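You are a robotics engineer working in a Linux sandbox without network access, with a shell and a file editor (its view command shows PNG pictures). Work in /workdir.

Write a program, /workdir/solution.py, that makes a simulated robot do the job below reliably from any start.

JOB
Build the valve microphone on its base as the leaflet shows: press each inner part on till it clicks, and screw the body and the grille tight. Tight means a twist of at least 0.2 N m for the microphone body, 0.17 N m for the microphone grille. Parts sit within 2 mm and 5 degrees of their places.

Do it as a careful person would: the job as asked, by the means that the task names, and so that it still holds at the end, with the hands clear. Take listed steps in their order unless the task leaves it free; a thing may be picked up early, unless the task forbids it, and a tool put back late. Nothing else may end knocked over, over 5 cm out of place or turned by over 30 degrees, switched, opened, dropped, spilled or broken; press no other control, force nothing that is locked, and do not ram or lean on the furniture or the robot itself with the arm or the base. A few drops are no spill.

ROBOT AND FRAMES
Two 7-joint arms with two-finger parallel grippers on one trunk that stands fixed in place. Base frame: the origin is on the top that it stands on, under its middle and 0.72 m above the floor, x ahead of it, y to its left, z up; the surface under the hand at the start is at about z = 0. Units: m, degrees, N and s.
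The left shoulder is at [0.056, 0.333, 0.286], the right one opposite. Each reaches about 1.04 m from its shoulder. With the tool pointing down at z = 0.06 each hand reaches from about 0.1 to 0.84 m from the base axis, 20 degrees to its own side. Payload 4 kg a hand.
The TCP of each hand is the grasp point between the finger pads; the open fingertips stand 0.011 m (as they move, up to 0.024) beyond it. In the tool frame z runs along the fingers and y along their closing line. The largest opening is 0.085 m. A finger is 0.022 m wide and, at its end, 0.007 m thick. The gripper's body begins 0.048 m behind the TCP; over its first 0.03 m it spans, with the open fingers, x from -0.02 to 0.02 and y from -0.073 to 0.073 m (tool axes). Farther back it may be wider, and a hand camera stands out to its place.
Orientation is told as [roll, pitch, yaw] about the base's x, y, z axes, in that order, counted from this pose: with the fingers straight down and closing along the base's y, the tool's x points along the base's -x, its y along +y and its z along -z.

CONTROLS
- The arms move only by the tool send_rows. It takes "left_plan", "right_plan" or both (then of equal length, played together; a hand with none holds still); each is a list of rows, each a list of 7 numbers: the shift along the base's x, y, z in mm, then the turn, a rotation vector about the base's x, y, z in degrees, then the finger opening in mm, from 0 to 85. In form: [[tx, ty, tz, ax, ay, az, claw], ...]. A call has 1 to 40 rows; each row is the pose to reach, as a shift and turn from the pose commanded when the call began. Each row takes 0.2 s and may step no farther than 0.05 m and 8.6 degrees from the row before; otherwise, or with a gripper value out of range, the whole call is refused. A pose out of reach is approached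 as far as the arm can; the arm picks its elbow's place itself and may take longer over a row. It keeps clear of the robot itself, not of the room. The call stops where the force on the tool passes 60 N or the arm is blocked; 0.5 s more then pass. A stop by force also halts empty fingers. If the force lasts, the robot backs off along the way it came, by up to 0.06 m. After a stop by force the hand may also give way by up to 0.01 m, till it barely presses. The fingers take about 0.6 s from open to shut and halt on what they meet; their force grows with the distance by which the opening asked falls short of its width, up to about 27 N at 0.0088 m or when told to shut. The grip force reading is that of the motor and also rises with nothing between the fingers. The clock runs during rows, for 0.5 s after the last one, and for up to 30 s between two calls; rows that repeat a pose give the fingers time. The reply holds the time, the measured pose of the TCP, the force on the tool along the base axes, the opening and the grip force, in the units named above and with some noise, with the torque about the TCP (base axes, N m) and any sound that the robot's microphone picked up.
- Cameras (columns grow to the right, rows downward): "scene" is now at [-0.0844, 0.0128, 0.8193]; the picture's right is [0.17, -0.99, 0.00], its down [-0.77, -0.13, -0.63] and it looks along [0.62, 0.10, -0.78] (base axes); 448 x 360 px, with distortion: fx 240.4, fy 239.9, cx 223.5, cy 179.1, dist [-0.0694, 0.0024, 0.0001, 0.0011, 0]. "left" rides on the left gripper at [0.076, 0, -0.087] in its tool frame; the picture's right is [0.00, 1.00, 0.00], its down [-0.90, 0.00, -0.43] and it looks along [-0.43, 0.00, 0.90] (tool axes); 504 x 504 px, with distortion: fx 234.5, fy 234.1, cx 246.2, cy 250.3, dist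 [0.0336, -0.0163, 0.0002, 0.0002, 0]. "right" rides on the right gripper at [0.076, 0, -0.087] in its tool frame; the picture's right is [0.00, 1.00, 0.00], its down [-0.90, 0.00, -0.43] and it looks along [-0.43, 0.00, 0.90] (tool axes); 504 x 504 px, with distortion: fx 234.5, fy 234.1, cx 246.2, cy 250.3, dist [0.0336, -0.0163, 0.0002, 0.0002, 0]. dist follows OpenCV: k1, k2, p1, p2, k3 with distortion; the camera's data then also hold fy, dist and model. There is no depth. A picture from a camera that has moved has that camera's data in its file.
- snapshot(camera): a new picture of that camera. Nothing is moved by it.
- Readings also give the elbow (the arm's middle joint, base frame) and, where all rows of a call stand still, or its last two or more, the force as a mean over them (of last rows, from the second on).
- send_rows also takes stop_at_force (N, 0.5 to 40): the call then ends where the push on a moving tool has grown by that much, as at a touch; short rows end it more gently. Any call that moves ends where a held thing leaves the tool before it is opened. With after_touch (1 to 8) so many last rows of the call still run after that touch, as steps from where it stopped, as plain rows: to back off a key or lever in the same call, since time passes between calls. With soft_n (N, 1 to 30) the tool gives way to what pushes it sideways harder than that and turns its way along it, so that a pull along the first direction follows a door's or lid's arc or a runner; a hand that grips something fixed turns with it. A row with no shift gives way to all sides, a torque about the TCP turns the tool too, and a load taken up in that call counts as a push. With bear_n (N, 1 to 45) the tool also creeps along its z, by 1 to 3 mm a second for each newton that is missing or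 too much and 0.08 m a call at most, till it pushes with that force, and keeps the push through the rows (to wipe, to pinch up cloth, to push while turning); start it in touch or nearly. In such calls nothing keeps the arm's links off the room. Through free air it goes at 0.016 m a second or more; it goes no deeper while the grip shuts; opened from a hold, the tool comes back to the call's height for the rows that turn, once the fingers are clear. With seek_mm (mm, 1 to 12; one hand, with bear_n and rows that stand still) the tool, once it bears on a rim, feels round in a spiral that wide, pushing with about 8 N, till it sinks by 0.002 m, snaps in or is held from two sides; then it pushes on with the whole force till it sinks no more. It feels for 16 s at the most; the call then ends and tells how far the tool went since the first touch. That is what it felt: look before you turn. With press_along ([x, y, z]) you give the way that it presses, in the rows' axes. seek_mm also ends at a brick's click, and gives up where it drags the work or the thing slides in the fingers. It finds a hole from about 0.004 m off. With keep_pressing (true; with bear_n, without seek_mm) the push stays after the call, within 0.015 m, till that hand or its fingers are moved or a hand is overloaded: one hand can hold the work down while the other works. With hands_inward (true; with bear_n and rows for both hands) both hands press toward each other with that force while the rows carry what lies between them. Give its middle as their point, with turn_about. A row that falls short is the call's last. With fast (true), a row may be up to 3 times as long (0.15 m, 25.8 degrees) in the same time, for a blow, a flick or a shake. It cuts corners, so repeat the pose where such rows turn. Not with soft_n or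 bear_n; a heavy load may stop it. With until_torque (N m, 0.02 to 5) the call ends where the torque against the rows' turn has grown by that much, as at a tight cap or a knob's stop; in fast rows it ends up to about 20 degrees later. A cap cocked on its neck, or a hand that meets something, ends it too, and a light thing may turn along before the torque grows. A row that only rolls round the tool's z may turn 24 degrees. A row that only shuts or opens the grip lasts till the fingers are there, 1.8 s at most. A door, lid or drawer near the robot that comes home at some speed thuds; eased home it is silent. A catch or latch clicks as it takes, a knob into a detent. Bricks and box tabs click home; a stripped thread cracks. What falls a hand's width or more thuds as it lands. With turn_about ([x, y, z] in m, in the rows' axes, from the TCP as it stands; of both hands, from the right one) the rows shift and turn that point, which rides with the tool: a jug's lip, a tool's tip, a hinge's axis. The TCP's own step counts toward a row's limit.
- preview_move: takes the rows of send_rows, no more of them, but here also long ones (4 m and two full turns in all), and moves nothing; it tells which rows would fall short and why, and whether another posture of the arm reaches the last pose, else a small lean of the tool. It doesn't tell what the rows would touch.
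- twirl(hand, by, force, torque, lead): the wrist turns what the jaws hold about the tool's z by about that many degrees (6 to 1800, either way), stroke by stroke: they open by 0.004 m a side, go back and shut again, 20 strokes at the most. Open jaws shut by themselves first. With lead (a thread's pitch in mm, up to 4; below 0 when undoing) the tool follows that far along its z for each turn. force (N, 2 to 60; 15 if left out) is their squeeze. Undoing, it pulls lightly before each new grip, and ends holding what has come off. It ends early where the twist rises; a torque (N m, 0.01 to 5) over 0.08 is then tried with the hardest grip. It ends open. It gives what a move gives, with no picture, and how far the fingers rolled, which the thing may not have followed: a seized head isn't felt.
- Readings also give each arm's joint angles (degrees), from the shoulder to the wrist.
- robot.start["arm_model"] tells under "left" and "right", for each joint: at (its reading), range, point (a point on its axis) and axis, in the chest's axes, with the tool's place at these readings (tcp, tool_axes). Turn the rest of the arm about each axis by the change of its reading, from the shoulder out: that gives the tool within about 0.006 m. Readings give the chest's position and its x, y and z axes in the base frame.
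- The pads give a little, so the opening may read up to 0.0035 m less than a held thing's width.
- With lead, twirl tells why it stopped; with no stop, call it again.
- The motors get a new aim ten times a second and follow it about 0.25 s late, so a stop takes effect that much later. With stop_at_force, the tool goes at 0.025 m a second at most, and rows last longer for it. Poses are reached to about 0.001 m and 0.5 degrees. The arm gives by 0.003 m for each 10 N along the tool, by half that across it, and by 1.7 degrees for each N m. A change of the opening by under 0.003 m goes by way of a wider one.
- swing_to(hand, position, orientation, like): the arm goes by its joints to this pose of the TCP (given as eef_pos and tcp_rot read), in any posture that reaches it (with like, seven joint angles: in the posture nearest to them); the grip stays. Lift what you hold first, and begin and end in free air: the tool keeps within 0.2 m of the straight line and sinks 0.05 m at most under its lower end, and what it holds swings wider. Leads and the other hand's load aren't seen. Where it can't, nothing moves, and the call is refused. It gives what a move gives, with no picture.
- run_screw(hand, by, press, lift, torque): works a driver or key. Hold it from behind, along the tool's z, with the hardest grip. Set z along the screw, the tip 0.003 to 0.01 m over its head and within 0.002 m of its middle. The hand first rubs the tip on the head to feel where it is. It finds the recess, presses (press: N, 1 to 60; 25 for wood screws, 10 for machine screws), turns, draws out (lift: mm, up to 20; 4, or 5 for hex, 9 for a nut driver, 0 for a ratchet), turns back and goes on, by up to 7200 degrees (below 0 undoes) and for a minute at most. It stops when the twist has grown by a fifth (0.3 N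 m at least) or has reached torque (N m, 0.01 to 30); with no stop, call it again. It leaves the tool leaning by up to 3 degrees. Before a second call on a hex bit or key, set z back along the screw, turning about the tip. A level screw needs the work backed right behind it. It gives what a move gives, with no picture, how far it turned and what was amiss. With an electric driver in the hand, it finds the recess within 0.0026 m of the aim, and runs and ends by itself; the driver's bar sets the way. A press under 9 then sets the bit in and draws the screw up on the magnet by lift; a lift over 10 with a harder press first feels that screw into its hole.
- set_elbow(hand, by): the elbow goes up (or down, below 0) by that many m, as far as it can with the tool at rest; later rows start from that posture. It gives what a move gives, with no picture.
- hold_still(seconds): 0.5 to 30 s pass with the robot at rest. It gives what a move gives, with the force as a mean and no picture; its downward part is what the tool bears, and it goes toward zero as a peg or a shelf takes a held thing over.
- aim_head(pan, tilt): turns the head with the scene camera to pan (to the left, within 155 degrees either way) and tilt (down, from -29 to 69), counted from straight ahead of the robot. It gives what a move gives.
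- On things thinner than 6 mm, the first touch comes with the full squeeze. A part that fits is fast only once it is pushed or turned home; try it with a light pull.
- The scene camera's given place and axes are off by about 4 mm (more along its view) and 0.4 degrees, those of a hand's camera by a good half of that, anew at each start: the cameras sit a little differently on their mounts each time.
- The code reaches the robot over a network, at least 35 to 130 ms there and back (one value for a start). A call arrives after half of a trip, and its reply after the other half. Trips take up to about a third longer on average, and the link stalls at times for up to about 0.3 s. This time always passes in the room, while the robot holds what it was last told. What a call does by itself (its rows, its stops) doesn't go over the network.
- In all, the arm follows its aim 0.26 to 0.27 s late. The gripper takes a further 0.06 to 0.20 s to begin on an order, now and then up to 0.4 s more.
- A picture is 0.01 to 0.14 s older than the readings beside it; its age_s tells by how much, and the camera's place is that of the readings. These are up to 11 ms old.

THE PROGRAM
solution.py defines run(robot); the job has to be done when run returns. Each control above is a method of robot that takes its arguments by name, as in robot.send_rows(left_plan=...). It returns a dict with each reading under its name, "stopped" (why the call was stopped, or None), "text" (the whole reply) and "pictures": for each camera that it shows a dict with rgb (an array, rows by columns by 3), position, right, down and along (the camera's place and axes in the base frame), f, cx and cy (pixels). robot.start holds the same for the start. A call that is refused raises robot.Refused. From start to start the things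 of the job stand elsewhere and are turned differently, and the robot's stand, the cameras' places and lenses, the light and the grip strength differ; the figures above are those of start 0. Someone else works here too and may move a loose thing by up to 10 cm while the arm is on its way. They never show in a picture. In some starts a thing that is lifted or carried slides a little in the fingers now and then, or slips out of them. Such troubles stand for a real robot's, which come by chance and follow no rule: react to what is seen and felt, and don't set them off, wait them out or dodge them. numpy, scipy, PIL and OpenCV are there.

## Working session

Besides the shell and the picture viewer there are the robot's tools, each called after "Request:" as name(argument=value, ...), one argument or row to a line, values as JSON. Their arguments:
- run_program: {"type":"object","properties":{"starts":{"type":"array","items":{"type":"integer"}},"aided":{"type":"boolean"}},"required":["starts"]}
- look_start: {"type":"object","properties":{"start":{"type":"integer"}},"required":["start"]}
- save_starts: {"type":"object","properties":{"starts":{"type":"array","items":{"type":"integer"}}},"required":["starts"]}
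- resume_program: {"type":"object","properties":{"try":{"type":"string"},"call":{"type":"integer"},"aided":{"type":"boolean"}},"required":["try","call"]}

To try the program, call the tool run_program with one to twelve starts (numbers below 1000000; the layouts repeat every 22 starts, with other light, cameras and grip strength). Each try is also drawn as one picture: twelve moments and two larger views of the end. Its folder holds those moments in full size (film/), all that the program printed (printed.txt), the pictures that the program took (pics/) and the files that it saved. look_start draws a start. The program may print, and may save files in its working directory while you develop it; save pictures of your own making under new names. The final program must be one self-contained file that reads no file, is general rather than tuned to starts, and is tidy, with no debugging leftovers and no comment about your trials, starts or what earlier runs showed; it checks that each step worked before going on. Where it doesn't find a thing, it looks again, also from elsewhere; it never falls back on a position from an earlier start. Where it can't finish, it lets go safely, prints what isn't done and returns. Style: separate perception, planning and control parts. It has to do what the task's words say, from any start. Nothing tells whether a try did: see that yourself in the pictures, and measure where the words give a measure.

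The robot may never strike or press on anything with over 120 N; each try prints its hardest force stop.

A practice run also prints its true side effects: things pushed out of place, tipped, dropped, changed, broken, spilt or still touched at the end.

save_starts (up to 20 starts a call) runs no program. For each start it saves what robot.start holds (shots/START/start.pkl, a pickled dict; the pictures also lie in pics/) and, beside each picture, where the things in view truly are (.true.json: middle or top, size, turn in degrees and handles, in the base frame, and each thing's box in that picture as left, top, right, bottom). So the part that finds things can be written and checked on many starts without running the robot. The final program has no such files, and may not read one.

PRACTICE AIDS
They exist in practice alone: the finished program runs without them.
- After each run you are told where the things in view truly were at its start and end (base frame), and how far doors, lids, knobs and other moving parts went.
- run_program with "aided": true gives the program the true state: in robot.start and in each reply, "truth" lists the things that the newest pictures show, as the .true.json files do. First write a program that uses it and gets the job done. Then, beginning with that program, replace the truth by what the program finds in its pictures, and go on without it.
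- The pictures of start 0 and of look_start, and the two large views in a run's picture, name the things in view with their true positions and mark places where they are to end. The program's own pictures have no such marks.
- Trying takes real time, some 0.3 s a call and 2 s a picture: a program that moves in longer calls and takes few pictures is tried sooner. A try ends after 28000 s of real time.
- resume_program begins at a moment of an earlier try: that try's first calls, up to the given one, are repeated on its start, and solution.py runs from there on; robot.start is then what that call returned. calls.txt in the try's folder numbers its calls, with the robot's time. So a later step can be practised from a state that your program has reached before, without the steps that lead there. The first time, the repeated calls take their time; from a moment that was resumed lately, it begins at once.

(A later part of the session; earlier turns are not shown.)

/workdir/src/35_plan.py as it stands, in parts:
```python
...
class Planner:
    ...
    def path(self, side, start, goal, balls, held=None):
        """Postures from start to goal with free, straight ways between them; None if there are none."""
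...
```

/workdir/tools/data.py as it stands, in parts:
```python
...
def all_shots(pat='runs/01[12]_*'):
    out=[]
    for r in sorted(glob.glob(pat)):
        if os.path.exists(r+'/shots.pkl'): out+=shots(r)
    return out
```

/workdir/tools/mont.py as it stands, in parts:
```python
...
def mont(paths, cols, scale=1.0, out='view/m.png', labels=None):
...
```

```bash
cd /workdir && cat src/40_control.py src/50_job.py
```

```text
# =====================================================================================
# Control: the arms
# =====================================================================================

ROW_SHIFT, ROW_TURN = 0.04, 7.0     # the longest row in free air
SQUEEZE = 0.010                     # the opening asked falls short of a part's width by this


class Mishap(Exception):
    """A step did not go as planned. It may be tried again."""


class Rig:
    """The robot, its latest readings and all that it has heard."""

    def __init__(self, robot):
        self.robot, self.readings, self.sounds = robot, robot.start, []

    def call(self, control, **arguments):
        try:
            reply = getattr(self.robot, control)(**arguments)
        except self.robot.Refused as refusal:
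            raise Mishap(f"{control} was refused: {refusal}") from None
        self.readings = reply
        self.sounds += [line for line in reply["text"].splitlines() if line.startswith("heard")]
        return reply

    def picture(self, camera):
        return self.robot.snapshot(camera=camera)["pictures"][camera]

    def heard(self, sound, since):
        return any(sound in line for line in self.sounds[since:])


def straight(start, goal, step=ROW_SHIFT):
    """Poses, one a row, along the straight line from start to goal."""
    spin = rotation_vector(goal.R @ start.R.T)
    count = int(max(length(goal.p - start.p) / step, length(spin) / ROW_TURN)) + 1
    share = np.linspace(0.0, 1.0, count + 1)[1:, None]
    return Pose(start.p + share * (goal.p - start.p),
                Rotation.from_rotvec(share * spin, degrees=True).as_matrix() @ start.R)


def along_postures(side, path):
    """Poses, one a row, along a path of postures. Each of its stretches eases in and out."""
    rows = []
    for a, b in zip(path, path[1:]):
        fine = np.linspace(a, b, 100)
        tools = forward(side, fine)[2]
        spins = length(rotation_vector(tools.R[1:] @ np.swapaxes(tools.R[:-1], 1, 2)))
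        steps = np.maximum(length(np.diff(tools.p, axis=0)) / ROW_SHIFT, spins / ROW_TURN)
        done = np.r_[0.0, np.cumsum(steps + 1e-9)]
        pace = np.r_[0.3, 0.7, np.ones(max(int(np.ceil(done[-1])) - 2, 0)), 0.7, 0.3]
        shares = np.interp(np.cumsum(pace) / pace.sum() * done[-1], done, np.linspace(0.0, 1.0, 100))
        rows.append(a + shares[:, None] * (b - a))
    return forward(side, np.concatenate(rows))[2]


class Arm:
    def __init__(self, rig, side):
        self.rig, self.side = rig, side
        self.claw = WIDE_OPEN       # the opening asked
        self.part = None            # what it holds, and how
        self.grasp = None

    def reading(self, name):
        return np.array(self.rig.readings[f"{self.side}_{name}"], float)

    @property
    def pose(self):
        turned = Rotation.from_euler("xyz", self.reading("tcp_rot"), degrees=True).as_matrix()
        return Pose(self.reading("eef_pos"), turned @ TOOL_DOWN)

    @property
    def opening(self):
        return float(self.reading("opening"))

    @property
    def posture(self):
        return inverse(self.side, self.pose)[0]

    @property
    def load_pose(self):
        return self.pose @ self.grasp.hold.inverse()

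    def balls(self):
        hand = hand_balls(max(self.opening, self.claw))
        return hand if self.part is None else np.concatenate([hand, load_balls(self.part, self.grasp.hold)])

    # ---- moves

    def send(self, rows, **options):
        """Plays rows of shift (m) and turn; tells why the call stopped, if it did."""
        plan = [[*map(float, row[:3] * 1000), *map(float, row[3:]), float(self.claw * 1000)] for row in rows]
        stopped = self.rig.call("send_rows", **{f"{self.side}_plan": plan}, **options)["stopped"]
        if self.part is not None and self.opening < self.grasp.width - 0.006:
            part, self.part = self.part, None
            raise Mishap(f"the {part.name} slipped out of the fingers")
        return stopped

    def stay(self, rows, **options):
        return self.send(np.zeros((rows, 6)), **options)

    def follow(self, poses, rest=1, **options):
        """Goes through the poses in as few calls as can be; tells why it stopped, if it did."""
        first = 0
        while first < len(poses.p):
            here, ahead = self.pose, poses[first:first + 40 - rest]
            rows = np.c_[ahead.p - here.p, rotation_vector(ahead.R @ here.R.T)]
            rows = rows[:np.argmax(np.r_[length(rows[:, 3:]), 180.0] > 150.0)]
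            if not len(rows) or length(rows[0, :3]) > 0.049 or length(rows[0, 3:]) > 8.5:
                return "the hand fell short of its way"
            first += len(rows)
            stopped = self.send(np.concatenate([rows] + [rows[-1:]] * rest), **options)
            if stopped:
                return stopped
        return None

    def move_to(self, goal, step=ROW_SHIFT):
        stopped = self.follow(straight(self.pose, goal, step))
        if stopped:
            raise Mishap(f"the {self.side} arm was stopped: {stopped}")

    def steered(self, goal, point):
        """A pose that puts a point of the tool's frame where the goal does, sparing small turns.

        The joints' play makes a small turn cost more accuracy than it gains.
        """
        R = self.pose.R
        if length(rotation_vector(goal.R @ R.T)) > 0.9:
            return goal
        return Pose(goal.p + (goal.R - R) @ point, R)

    def feel_to(self, goal, step=0.002, force=3.0, point=np.zeros(3)):
        """Goes to a pose slowly; True if it touched something. A touch counts when it repeats."""
        since = len(self.rig.sounds)
        for attempt in range(5):
            before = self.pose
            if not self.follow(straight(before, self.steered(goal, point), step), stop_at_force=force):
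                return False
            progress = (self.pose.p - before.p) @ unit(goal.p - before.p)
            if self.rig.sounds[since:] or attempt and progress < 0.0007:
                break
            step = min(step, 0.002)
        return True

    def travel(self, path):
        """Follows a path of postures, and keeps the elbow up as the path supposes."""
        stopped = self.follow(along_postures(self.side, path))
        if stopped:
            raise Mishap(f"the {self.side} arm was stopped: {stopped}")
        if abs(self.reading("joint angles")[2]) > 35:
            self.rig.call("set_elbow", hand=self.side, by=0.2)

    def swing(self, posture):
        tool = forward(self.side, posture)[2]
        orientation = Rotation.from_matrix(tool.R @ TOOL_DOWN).as_euler("xyz", degrees=True)
        self.rig.call("swing_to", hand=self.side, position=tool.p.tolist(),
                      orientation=orientation.tolist(), like=posture.tolist())

    # ---- the fingers

    def set_opening(self, width):
        self.claw = float(np.clip(width, 0.0, WIDE_OPEN))
        self.stay(3)

    def grip(self, part, grasp):
        """Shuts the fingers; True if something as wide as the part is between them."""
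        self.set_opening(grasp.width - SQUEEZE)
        if -0.004 < self.opening - grasp.width < 0.003:
            self.part, self.grasp = part, grasp
        return self.part is not None

    def release(self, width):
        self.part = None
        self.set_opening(width)


# =====================================================================================
# Control: the job
# =====================================================================================

class Job:
    def __init__(self, robot):
        self.rig, self.world = Rig(robot), World()
        self.arms = {side: Arm(self.rig, side) for side in SIDES}
        self.sight = Sight(self.world)
        self.planner = Planner(self.world, lambda: {side: arm.posture for side, arm in self.arms.items()},
                               self.sight.seen_free)

    # ---- getting about

    def go(self, arm, posture):
        """Parks the other arm and brings this one to a posture."""
        for other in self.arms.values():
            if other is not arm and effort(other.posture, PARK) > 0.3:
                self.travel(other, PARK)
        self.travel(arm, posture)

    def travel(self, arm, posture):
        goal = forward(arm.side, posture)[2]
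        for _ in range(3):
            path = self.planner.path(arm.side, arm.posture, posture, arm.balls(), arm.part)
            if path is None:
                raise Mishap(f"the {arm.side} arm has no free way")
            arm.travel(path)
            if length(arm.pose.p - goal.p) < 0.008 and length(rotation_vector(arm.pose.R @ goal.R.T)) < 3:
                return
        raise Mishap(f"the {arm.side} arm falls short of its goal")

    def clear_view(self):
        """Lifts both hands above the leaflet's height and swings them out to the sides."""
        for arm in self.arms.values():
            arm.move_to(arm.pose.shifted(max(0.40 - arm.pose.p[2], 0.0) * UP))
        for arm in self.arms.values():
            try:
                arm.swing(PARK)
            except Mishap:
                arm.swing(np.r_[(arm.posture[0] + PARK[0]) / 2, PARK[1:]])
                arm.swing(PARK)

    # ---- taking and setting down

    def take(self, part, grasp):
        """Grips a part and lifts it. False if a last look shows it elsewhere than planned."""
        arm, planned = self.arms[grasp.side], self.world.places[part]
        arm.claw = grasp.opening
        self.go(arm, inverse(arm.side, (planned @ grasp.hold).backed(APPROACH))[0])
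        if not self.measure(part, arm):
            return False
        pose = self.world.places[part]
        if length(part.middle(pose) - part.middle(planned)) > 0.006 or angle_between(pose.axis, planned.axis) > 12:
            return False
        if part.round:
            pose = Pose(pose.p, frame_along(pose.axis, planned.R[:, 1]))
        tool = pose @ grasp.hold
        clearing = part_clearing(part, grasp)
        arm.move_to(tool.backed(clearing + 0.008), 0.025)
        if not self.measure(part, arm, "near"):
            return False
        if length(part.middle(self.world.places[part]) - part.middle(pose)) > 0.004:
            arm.move_to(tool.backed(APPROACH))
            return False
        for back in (clearing / 2, 0.0):
            if arm.feel_to(tool.backed(back), 0.004):
                arm.move_to(tool.backed(APPROACH))
                raise Mishap(f"the fingers met something on their way to the {part.name}")
        if not arm.grip(part, grasp):
            arm.release(grasp.opening)
            arm.move_to(tool.backed(APPROACH))
            raise Mishap(f"the fingers did not close on the {part.name}")
        self.snap(arm.side, "held " + part.name)
        miss = arm.pose.to_local(tool.p) * [1.0, 0.0, 1.0]
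        grasp.hold = grasp.hold.shifted(-grasp.hold.R @ miss)
        arm.move_to(arm.pose.shifted(LIFT * UP), 0.012)
        return True

    def set_down(self, arm, stand):
        """Stands the held part on the table and draws the hand back."""
        part, grasp = arm.part, arm.grasp
        tool = stand @ grasp.hold
        self.go(arm, inverse(arm.side, tool.shifted(LIFT * UP))[0])
        arm.move_to(tool.shifted(0.014 * UP))
        if not arm.feel_to(tool.shifted(-0.008 * UP), 0.0015, 2.0):
            arm.move_to(tool.shifted(LIFT * UP))
            raise Mishap(f"the {part.name} did not touch the table")
        arm.release(grasp.opening)
        self.world.places[part] = stand
        self.sight.forget(part)
        arm.move_to(arm.pose.backed(APPROACH), 0.02)

    def fetch(self, part):
        """Gives the arm that holds the part ready for mounting."""
        for _ in range(8):
            self.examine(part)
            grasp = self.planner.grasp(part, self.failed_grasps)
            if grasp is None:
                raise Mishap(f"no hand can take the {part.name}")
            if self.take(part, grasp):
                if grasp.spot is None:
                    return self.arms[grasp.side]
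                self.set_down(self.arms[grasp.side], grasp.spot)
        raise Mishap(f"the {part.name} could not be taken from above")

    # ---- mounting

    def hover(self, arm):
        """Holds the part over the stack; gives the tool's pose for the part's bottom at height 0."""
        for _ in range(4):
            seat = self.planner.mounting_turn(arm.side, arm.part, arm.grasp.hold)
            if seat is None:
                raise Mishap(f"the {arm.side} hand can't reach the base")
            before = self.world.places[BASE].p
            tool = Pose(before, seat.R) @ arm.grasp.hold
            self.go(arm, inverse(arm.side, tool.shifted((self.world.stack_top + HOVER) * UP))[0])
            self.measure_base(arm)
            moved = self.world.places[BASE].p - before
            if length(moved) < 0.008:
                return tool.shifted(moved)
        raise Mishap("the base is not where it was seen")

    def lower(self, arm, tool):
        """Lowers the held part along the base's axis till it touches."""
        part = arm.part
        bottom = arm.grasp.hold.inverse().p
        start, near = self.world.stack_top + HOVER, part.entry + 0.011
        heights = np.linspace(start, near, 2 + int((start - near) / 0.035))[1:]
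        for height in (*heights, part.entry + 0.007, part.entry + 0.003, part.seat - 0.006):
            step = 0.005 if height >= near else 0.002
            if arm.feel_to(tool.shifted(height * UP), step, point=bottom):
                return

    def press(self, arm, tool):
        """Presses the held part on; True once it has clicked."""
        since = len(self.rig.sounds)
        for spiral in (4, 7):
            self.lower(arm, tool)
            if not self.rig.heard("snap", since):
                arm.stay(6, bear_n=18, seek_mm=spiral)
            if self.rig.heard("snap", since):
                return True
            arm.move_to(arm.pose.shifted((self.world.stack_top + HOVER - arm.load_pose.p[2]) * UP), 0.01)
        return False

    def screw(self, arm, tool):
        """Screws the held part on; True once it has taken its twist."""
        part = arm.part
        self.lower(arm, tool)
        arm.stay(3, bear_n=6)
        arm.part = None
        for by in (180, 720, 720, 720, 720):
            reply = self.rig.call("twirl", hand=arm.side, by=by, force=20, torque=part.torque,
                                  lead=THREAD_PITCH * 1000)
            arm.claw = arm.opening
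            if "rose to the torque" in reply["text"]:
                return True
            self.measure_base(arm)
            centred = Pose(self.world.places[BASE].p + arm.pose.p[2] * UP, frame_along(-UP, arm.pose.R[:, 1]))
            if length(centred.p - arm.pose.p) > 0.0008:
                arm.move_to(arm.steered(centred, np.zeros(3)))
        return False

    def feel_top(self, arm, part):
        """The height of the stack's top, felt with the fingertips."""
        opening = 0.034 if part is BODY else 0.0
        over = Pose(self.world.places[BASE].p + (part.top + finger_reach(opening)) * UP,
                    frame_along(-UP, arm.pose.R[:, 1]))
        arm.set_opening(opening)
        arm.move_to(over.shifted(0.015 * UP))
        arm.feel_to(over.shifted(-0.005 * UP))
        height = arm.pose.p[2] - finger_reach(opening)
        arm.move_to(over.shifted(0.03 * UP))
        return height

    def install(self, part):
        arm = self.fetch(part)
        tool = self.hover(arm)
        done = self.screw(arm, tool) if part.torque else self.press(arm, tool)
        bottom = arm.load_pose.p[2]
        if not done:
            raise Mishap(f"the {part.name} did not go home")
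        arm.release(part.grip_width + 0.016)
        arm.move_to(arm.pose.shifted((part.top + 0.045 - arm.pose.p[2]) * UP), 0.02)
        self.world.mounted.append(part)
        del self.world.places[part]
        height = self.feel_top(arm, part)
        print(part.name, "bottom %.4f top %.4f" % (bottom - part.seat, height - part.top))


def part_clearing(part, grasp):
    """How far the tool has to be drawn back from a grasp for the fingertips to be past the part."""
    return min(finger_reach(grasp.width) - load_balls(part, grasp.hold)[:, 2].min() + 0.004, APPROACH)
```

```bash
cd /workdir && cat exp/truthjob.py exp/logproxy.py tools/data.py tools/gallery.py tools/ov.py tools/build_truth.sh tools/mont.py
```

```text
ALL = (BASE,) + ORDER
def true_pose(part, t):
    c = np.array(t['centre'], float)
    if t['tilt'] < 3:
        return Pose(np.r_[c[:2], 0.009 if t['foot_top_z'][0] > 0.005 else 0.0], turn_z(float(t['yaw'])))
    R = turn_z(float(t['yaw'])) @ turn_y(float(t['tilt']))
    return Pose(c - R[:, 2] * part.height / 2, R)
class Sight:
    def __init__(s, world): s.world = world
    def seen_free(s, points): return np.ones(points.shape[:-1], bool)
    def forget(s, part): pass
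class TruthJob(Job):
    failed_grasps = ()
    def snap(s, cam, tag):
        s.rig.robot.tag = tag; pic = s.rig.picture(cam); T = s.rig.robot.T
        for part in ALL:
            if part.name in T and part not in s.world.mounted: s.world.places[part] = true_pose(part, T[part.name])
        t = T['microphone leaflet']; R = turn_z(t['yaw'] - 90.0)
        s.world.leaflet = Pose(np.r_[t['centre'][:2], 0] + R[:, 0] * LEAFLET_DEPTH / 2, R)
        return np.array(pic['position'])
    def look(s, part, **kw):
        pt = part.middle(s.world.places[part])
        side, q = next(s.planner.views(pt, part.radius, target=part, **kw))
        s.arms[side].claw = WIDE_OPEN; s.go(s.arms[side], q)
        return side, unit(s.snap(side, 'look ' + part.name) - pt)
    def examine(s, part): s.look(part)
    def measure(s, part, arm, tag='pre'): s.snap(arm.side, tag + ' ' + part.name); return True
    def measure_base(s, arm): s.snap(arm.side, 'base')
def run(robot):
    robot = Proxy(robot); job = TruthJob(robot)
    try:
        job.clear_view(); job.rig.call('aim_head', pan=0, tilt=60); robot.tag = 'scene'; job.rig.picture('scene')
        best = min(LAYOUTS, key=lambda T: length(np.array(T[BASE.name]['centre']) - robot.T[BASE.name]['centre']))
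        robot.T.update({k: v for k, v in best.items() if k not in robot.T})
        job.rig.call('aim_head', pan=25, tilt=50); job.snap('scene', 'scene2'); job.rig.call('aim_head', pan=0, tilt=60)
        robot.say('known', [p.name for p in job.world.places])
        side, d = job.look(BASE, slant=25); ds = [d]
        for i in range(2): ds.append(job.look(BASE, sides=(side,), seen_from=ds, slant=30)[1])
        for part in ORDER:
            if part in job.world.places and job.world.places[part].tilt > 3:
                ds = []
                for i in range(3): ds.append(job.look(part, seen_from=ds, slant=(42, 42, 20)[i])[1])
        for part in ORDER:
            robot.say(part.name, robot.T.get(part.name))
            if part not in job.world.places or job.world.places[part].tilt > 3: break
            for k in range(3):
                try: job.install(part); break
                except Mishap as e:
                    robot.say('MISHAP', e); print('MISHAP', e)
                    if any(a.part for a in job.arms.values()) or k == 2: raise
                    for arm in job.arms.values(): arm.claw = WIDE_OPEN; job.travel(arm, PARK)
                    job.snap('scene', 'again'); robot.say(robot.T.get(part.name))
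                    if job.world.places[part].tilt > 3: job.look(part); job.look(part, slant=20); raise
        for part in job.world.loose:
            if part in job.world.places and job.world.places[part].tilt < 3:
                job.look(part); g = job.planner.grasp(part)
                if g is None: continue
                arm = job.arms[g.side]; arm.claw = g.opening
                job.go(arm, inverse(arm.side, (job.world.places[part] @ g.hold).backed(APPROACH))[0]); job.measure(part, arm)
        for arm in job.arms.values(): job.travel(arm, PARK)
        job.snap('scene', 'end')
    except Exception as e:
        robot.say(_tb.format_exc()); print('FAILED', repr(e))
    robot.close()


# ---------------------------------------------------------------- development logging
import pickle as _pickle, time as _time, traceback as _tb
class Proxy:
    def __init__(s, robot):
        s._r = robot; s.start = robot.start; s.Refused = robot.Refused; s.f = open('log.txt', 'w'); s.n = 0
        s.last = robot.start; s.shots = []; s.T = {}; s.note_truth(robot.start)
    def note_truth(s, r):
        for t in r.get('truth', []) or []: s.T[t['name']] = t
    def say(s, *a):
        s.f.write('# ' + ' '.join(str(x) for x in a) + '\n'); s.f.flush()
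    def __getattr__(s, name):
        def call(**kw):
            r = getattr(s._r, name)(**kw); s.n += 1
            if name == 'snapshot':
                s.note_truth(r); cam = kw['camera']
                s.shots.append(dict(call=s.n, camera=cam, meta={k: v for k, v in r['pictures'][cam].items() if k != 'rgb'}, truth=r.get('truth'), all_truth=dict(s.T), tag=getattr(s, 'tag', None),
                                    readings={k: v for k, v in s.last.items() if k.startswith(('left_', 'right_', 'time'))}))
                s.f.write(f'{s.n} snapshot {cam} {getattr(s, "tag", "")}\n'); s.f.flush(); return r
            if name == 'preview_move': return r
            s.last = r
            side = kw.get('hand') or ('left' if 'left_plan' in kw else 'right'); plan = kw.get(side + '_plan')
            opt = {k: v for k, v in kw.items() if not k.endswith('_plan') and k not in ('hand', 'like', 'orientation', 'position')}
            extra = [l.split('; the commanded')[0][:200] for l in r['text'].split('\n') if not l.startswith(('time_s', 'left_', 'right_', 'chest', 'head pan', 'left joints', 'right joints'))]
            s.f.write(f"{s.n} t={r['time_s']} {name if name != 'send_rows' else ''} {side[0]} {'' if plan is None else str(len(plan)) + 'x' + str([round(v, 1) for v in plan[-1]]).replace(' ', '')} {opt or ''} p={r[side + '_eef_pos']} r={r[side + '_tcp_rot']} F={r[side + '_wrist_force']} M={r[side + '_moment']} o={r[side + '_opening']} q={[round(v) for v in r[side + '_joint angles']]} {extra or ''}\n".replace(', ', ','))
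            s.f.flush(); return r
        return call
    def close(s):
        _pickle.dump(s.shots, open('shots.pkl', 'wb')); s.say('cpu', round(_time.process_time(), 1))
import pickle, glob, json, cv2, numpy as np, os
def shots(run):
    S=pickle.load(open(f'{run}/shots.pkl','rb'))
    files=sorted([f for f in glob.glob(f'{run}/pics/*.png') if not os.path.basename(f).startswith('000_')],key=lambda f:int(os.path.basename(f).split('_')[0]))
    assert len(files)==len(S),(run,len(files),len(S))
    for s,f in zip(S,files):
        s['file']=f; s['run']=run; s['start']=int(run.split('start')[1])
    return S
def pic(s):
    p=dict(s['meta']); p['rgb']=cv2.imread(s['file'])[:,:,::-1].copy()
    for k in ('position','right','down','along','dist'): p[k]=np.array(p[k],float)
    return p
def all_shots(pat='runs/01[12]_*'):
    out=[]
    for r in sorted(glob.glob(pat)):
        if os.path.exists(r+'/shots.pkl'): out+=shots(r)
    return out
import sys; sys.path.insert(0,'tools')
from data import *; from mont import mont; from ov import proj
import random
NAMES=['output transformer','round circuit board','microphone valve','valve damper','microphone body','capsule mount','microphone capsule','microphone grille']
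def crop(s,name,size=200,span=None):
    p=pic(s); t=s['all_truth'][name]; c=np.array(t['centre']); uv=proj(p,c); d=(c-p['position'])@p['along']
    r=p['f']*(span or max(t['size'])*0.85)/d; M=np.array([[size/2/r,0,size/2-uv[0]*size/2/r],[0,size/2/r,size/2-uv[1]*size/2/r]])
    im=cv2.warpAffine(p['rgb'][:,:,::-1],M,(size,size),flags=cv2.INTER_CUBIC)
    return (255*(im/255.)**0.75).astype(np.uint8)
if __name__=='__main__':
    S=all_shots(); random.seed(1); ims=[];labs=[]
    for n in NAMES:
        for tag,k in (('look',5),('pre',3),('near',2)):
            c=[s for s in S if s['tag']==tag+' '+n]; random.shuffle(c)
            if tag=='look': c.sort(key=lambda s:s['all_truth'][n]['tilt']<3); c=c[:2]+c[-3:]
            c=(c*5)[:k]
            ims+=[crop(s,n) for s in c]; labs+=[f"{tag} {s['start']}" for s in c]
    mont(ims,10,1.0,'view/m.png',labs)
import numpy as np, cv2, json
def load(png):
    j=json.load(open(png[:-4]+'.json')); j['rgb']=cv2.imread(png)[:,:,::-1].copy()
    for k in ('position','right','down','along','dist'): j[k]=np.array(j[k],float)
    return j
def proj(p,P):
    Q=(np.asarray(P,float)-p['position'])@np.c_[p['right'],p['down'],p['along']]
    x=Q[...,0]/Q[...,2]; y=Q[...,1]/Q[...,2]; r=x*x+y*y; k=p['dist']; g=1+k[0]*r+k[1]*r*r
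    return np.stack([p['cx']+p['f']*(x*g+2*k[2]*x*y+k[3]*(r+2*x*x)),p['cy']+p['fy']*(y*g+k[2]*(r+2*y*y)+2*k[3]*x*y)],-1)
def rectify(p,foot,size_mm,zmax,zoom=8,gamma=0.6):
    """picture resampled on the vertical plane through the axis, facing the camera"""
    v=p['position']-foot; v[2]=0; v/=np.linalg.norm(v); s=np.cross([0,0,1.],v)
    X,Z=np.meshgrid(np.arange(-size_mm,size_mm,1/zoom),np.arange(zmax,-12,-1/zoom))
    uv=proj(p,foot+X[...,None]*s/1000+Z[...,None]*np.array([0,0,1.])/1000).astype(np.float32)
    im=cv2.remap(p['rgb'][:,:,::-1].copy(),uv[...,0],uv[...,1],cv2.INTER_CUBIC)
    im=(255*(im/255.)**gamma).astype(np.uint8)
    for z in range(0,int(zmax),5):
        y=int((zmax-z)*zoom); cv2.line(im,(0,y),(25,y),(0,255,255),1); cv2.putText(im,str(z),(26,y+4),0,0.4,(0,255,255),1)
        for x in range(-int(size_mm)//5*5,int(size_mm),5): cv2.circle(im,(int((x+size_mm)*zoom),y),1,(255,255,0),-1)
    return im
cd /workdir; cat src/00_head.py src/10_models.py src/30_kin.py src/35_plan.py src/40_control.py src/50_job.py exp/logproxy.py exp/layouts.py exp/truthjob.py > solution.py
import sys, cv2, numpy as np
def mont(paths, cols, scale=1.0, out='view/m.png', labels=None):
    ims=[cv2.imread(p) if isinstance(p,str) else p for p in paths]
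    h=max(i.shape[0] for i in ims); w=max(i.shape[1] for i in ims)
    rows=(len(ims)+cols-1)//cols
    M=np.zeros((rows*h,cols*w,3),np.uint8)
    for k,i in enumerate(ims):
        r,c=divmod(k,cols); M[r*h:r*h+i.shape[0],c*w:c*w+i.shape[1]]=i
        cv2.putText(M,str(labels[k] if labels else k),(c*w+3,r*h+14),0,0.5,(0,255,255),1)
    if scale!=1: M=cv2.resize(M,None,fx=scale,fy=scale,interpolation=cv2.INTER_CUBIC if scale>1 else cv2.INTER_AREA)
    cv2.imwrite(out,M)
if __name__=='__main__':
    mont(sys.argv[4:],int(sys.argv[1]),float(sys.argv[2]),sys.argv[3])
```

```bash
cd /workdir && python3 tools/gallery.py && python3 -c "
import sys; sys.path.insert(0,'tools')
from data import *
S=all_shots(); print(len(S))
import collections
print(collections.Counter((s['camera']=='scene', s['tag'].split(' ')[0]) for s in S))
s=S[0]
for k,v in s['all_truth'].items(): print(k,v)
print(s['meta'])
print(S[5]['readings'])
"; python3 -c "import cv2, numpy, scipy; print(cv2.__version__, numpy.__version__, scipy.__version__)"; pip list 2>/dev/null | head -40
```

```text
443
Counter({(False, 'look'): 192, (False, 'pre'): 100, (False, 'base'): 51, (False, 'near'): 33, (False, 'held'): 24, (True, 'scene'): 17, (True, 'scene2'): 12, (True, 'end'): 9, (True, 'again'): 5})
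microphone base {'name': 'microphone base', 'centre': [0.583, 0.27, 0.018], 'size': [0.15, 0.15, 0.035], 'yaw': -2.0, 'tilt': 0, 'foot_top_z': [0.0, 0.035]}
output transformer {'name': 'output transformer', 'centre': [0.829, 0.319, 0.017], 'size': [0.03, 0.03, 0.033], 'yaw': -167.0, 'tilt': 0, 'foot_top_z': [0.0, 0.033]}
round circuit board {'name': 'round circuit board', 'centre': [0.77, 0.173, 0.01], 'size': [0.041, 0.041, 0.02], 'yaw': 152.0, 'tilt': 0, 'foot_top_z': [0.0, 0.02]}
microphone valve {'name': 'microphone valve', 'centre': [1.013, 0.03, 0.027], 'size': [0.021, 0.021, 0.053], 'yaw': -152.0, 'tilt': 0, 'foot_top_z': [0.0, 0.053]}
valve damper {'name': 'valve damper', 'centre': [0.595, 0.018, 0.008], 'size': [0.029, 0.029, 0.015], 'yaw': 131.0, 'tilt': 0, 'foot_top_z': [0.0, 0.015]}
microphone body {'name': 'microphone body', 'centre': [0.399, 0.328, 0.057], 'size': [0.052, 0.052, 0.113], 'yaw': -36.0, 'tilt': 0, 'foot_top_z': [0.0, 0.113]}
capsule mount {'name': 'capsule mount', 'centre': [0.338, 0.236, 0.011], 'size': [0.041, 0.041, 0.021], 'yaw': 136.0, 'tilt': 0, 'foot_top_z': [0.0, 0.021]}
microphone capsule {'name': 'microphone capsule', 'centre': [0.341, 0.127, 0.033], 'size': [0.034, 0.014, 0.048], 'yaw': 45.0, 'tilt': 0, 'foot_top_z': [0.009, 0.057]}
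microphone grille {'name': 'microphone grille', 'centre': [0.367, 0.054, 0.046], 'size': [0.052, 0.052, 0.074], 'yaw': -142.0, 'tilt': 0, 'foot_top_z': [0.009, 0.084]}
microphone shell board {'name': 'microphone shell board', 'centre': [0.342, 0.122, 0.01], 'size': [0.17, 0.17, 0.019], 'yaw': -176.0, 'tilt': 0, 'foot_top_z': [0.0, 0.019]}
{'position': array([-9.280e-02,  1.000e-04,  8.083e-01]), 'right': array([ 0.0017, -1.    ,  0.    ]), 'down': array([-0.8662, -0.0015, -0.4997]), 'along': array([ 0.4997,  0.0009, -0.8662]), 'f': 248.3, 'cx': 223.5, 'cy': 179.1, 'fy': 247.8, 'dist': array([-0.0694,  0.0024,  0.0001,  0.0011,  0.    ]), 'model': 'radial', 'age_s': 0.096}
{'time_s': 41.7, 'left_eef_pos': [0.6214, 0.1437, 0.2065], 'left_tcp_rot': [-52.7, -33.7, 48.8], 'left_wrist_force': [-0.3, 0.3, -0.7], 'left_moment': [0.02, 0.01, 0.0], 'left_opening': 0.0854, 'left_grasp_force': 0.0, 'left_joint angles': [30.2, 29.4, 15.9, 129.0, 9.1, -37.9, 117.1], 'left_elbow': [0.2451, 0.2313, 0.6512], 'right_eef_pos': [0.1635, -0.7166, 0.3936], 'right_tcp_rot': [0.2, 5.0, 105.1], 'right_wrist_force': [-0.3, 0.7, 0.7], 'right_moment': [0.02, -0.02, 0.0], 'right_opening': 0.0853, 'right_grasp_force': 0.1, 'right_joint angles': [-74.3, 8.0, 0.9, 82.0, 0.1, 84.9, 0.3], 'right_elbow': [0.0728, -0.3861, 0.7008]}
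4.12.0 2.3.5 1.16.1
```

View /workdir/view/m.png

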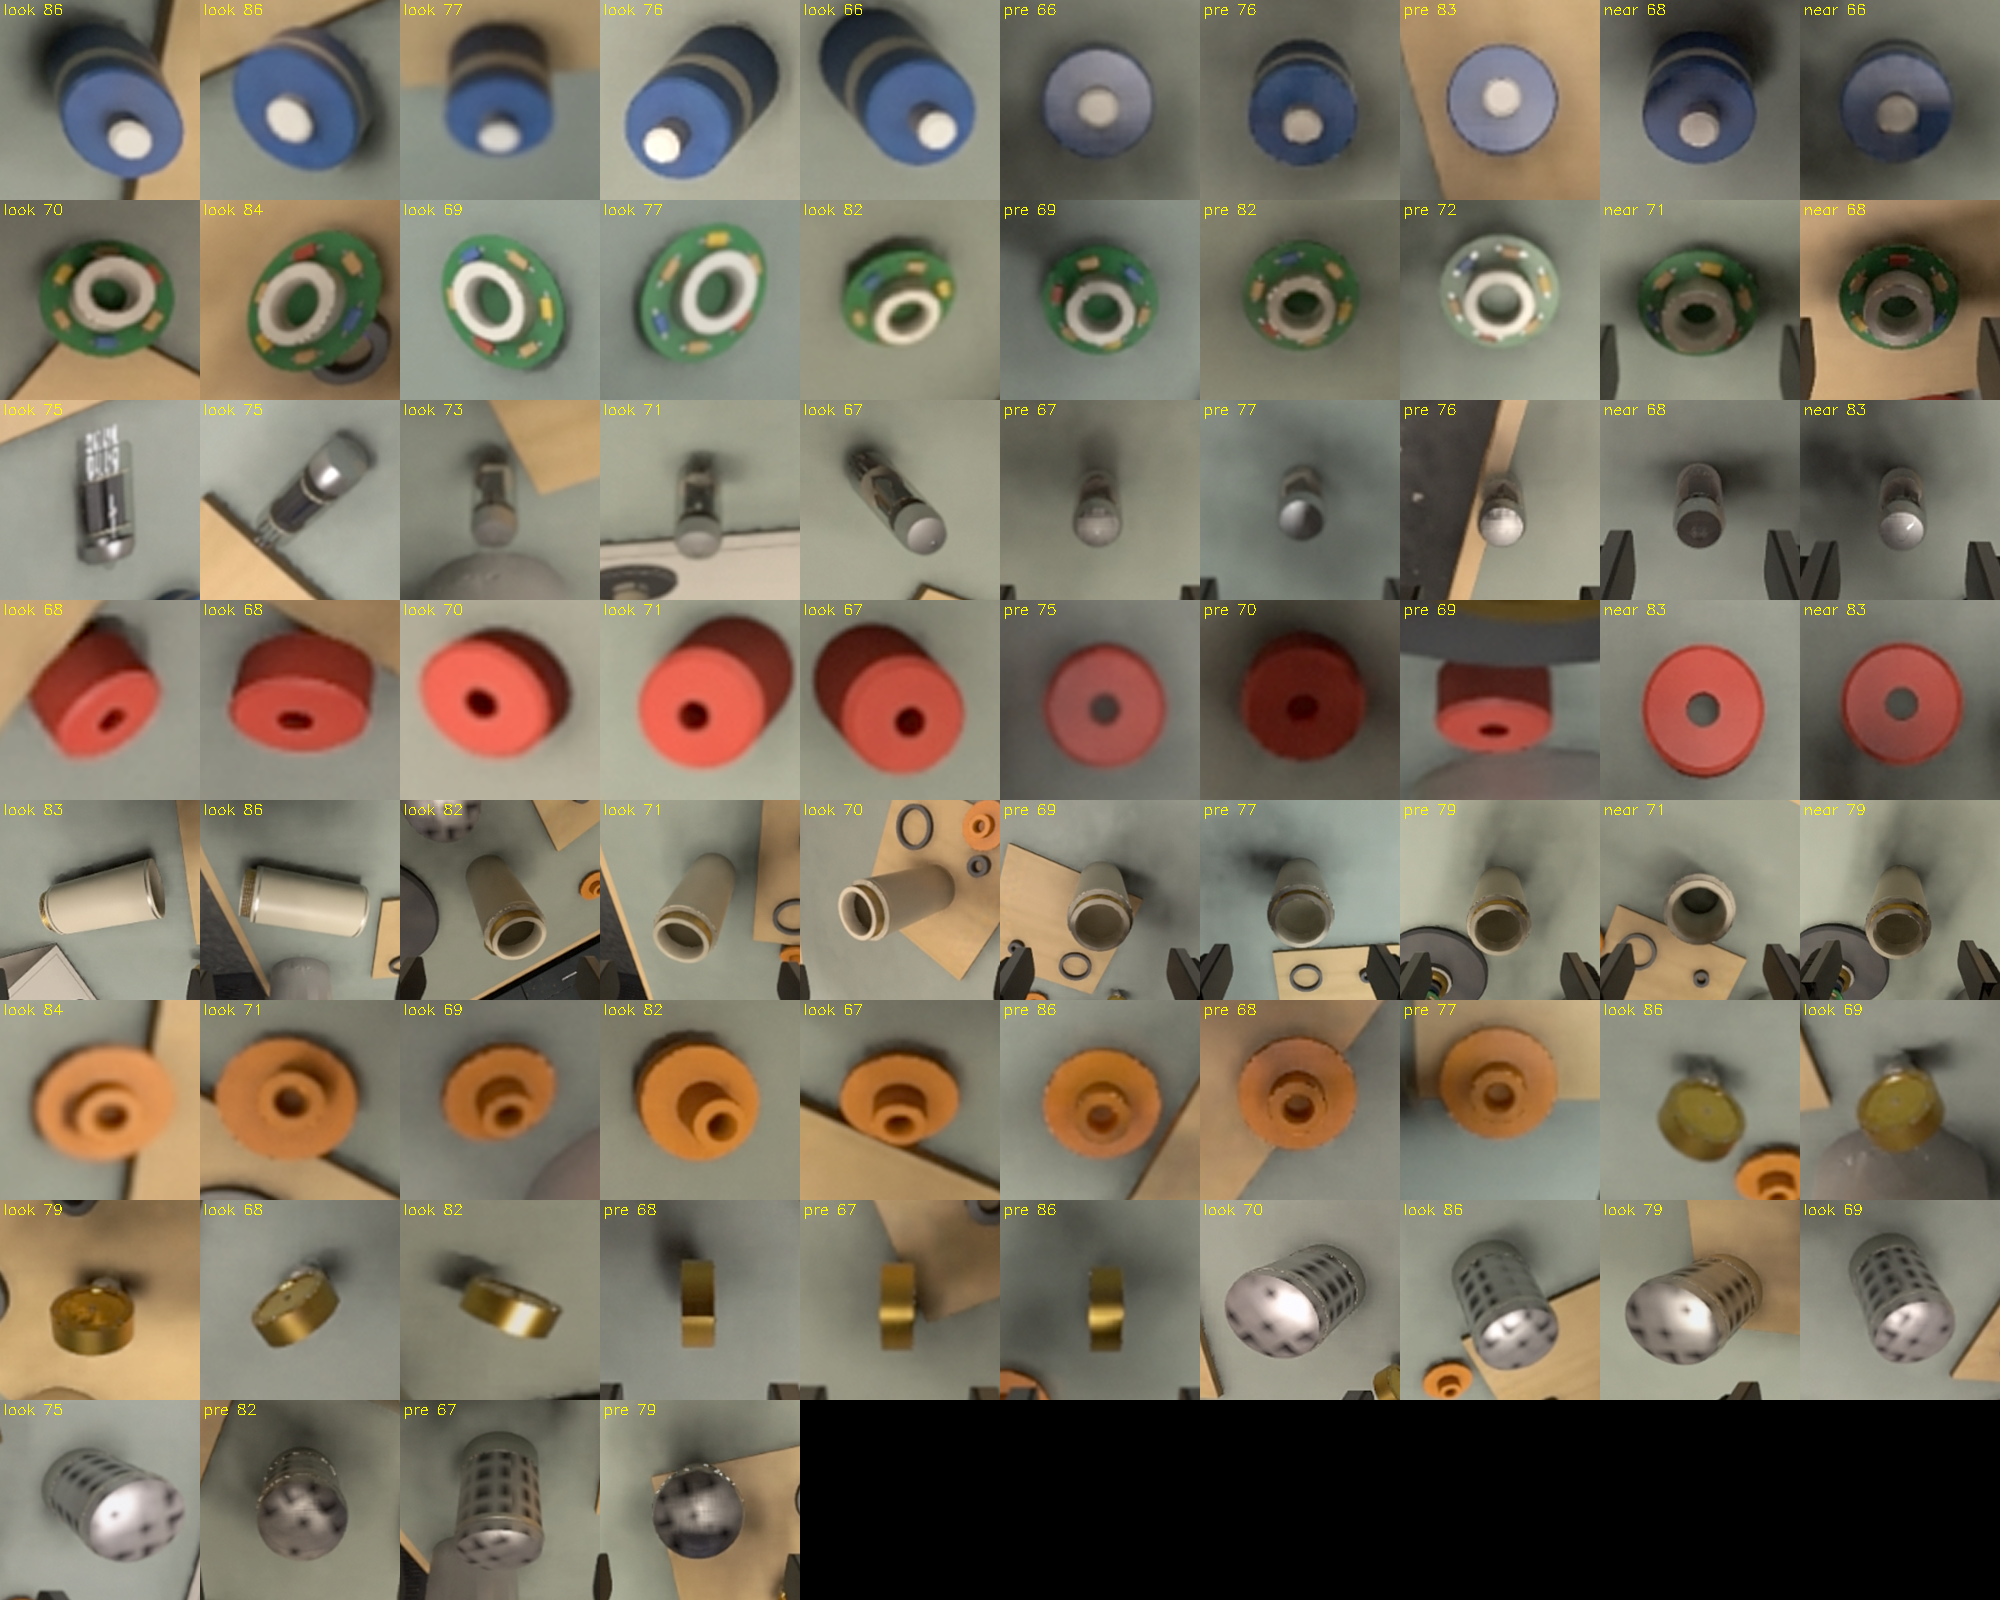

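```bash
cd /workdir && python3 -c "
import sys; sys.path.insert(0,'tools')
from data import *; from mont import mont
S=all_shots()
c=[s for s in S if s['tag']=='scene'][:12]
mont([s['file'] for s in c],4,1.1,'view/m.png',[s['start'] for s in c])
c=[s for s in S if s['tag'] in('look microphone base','base')][::9][:12]
mont([s['file'] for s in c],4,1.0,'view/m2.png',[str(s['start'])+s['tag'] for s in c])
"
```

```text
(no output)
```

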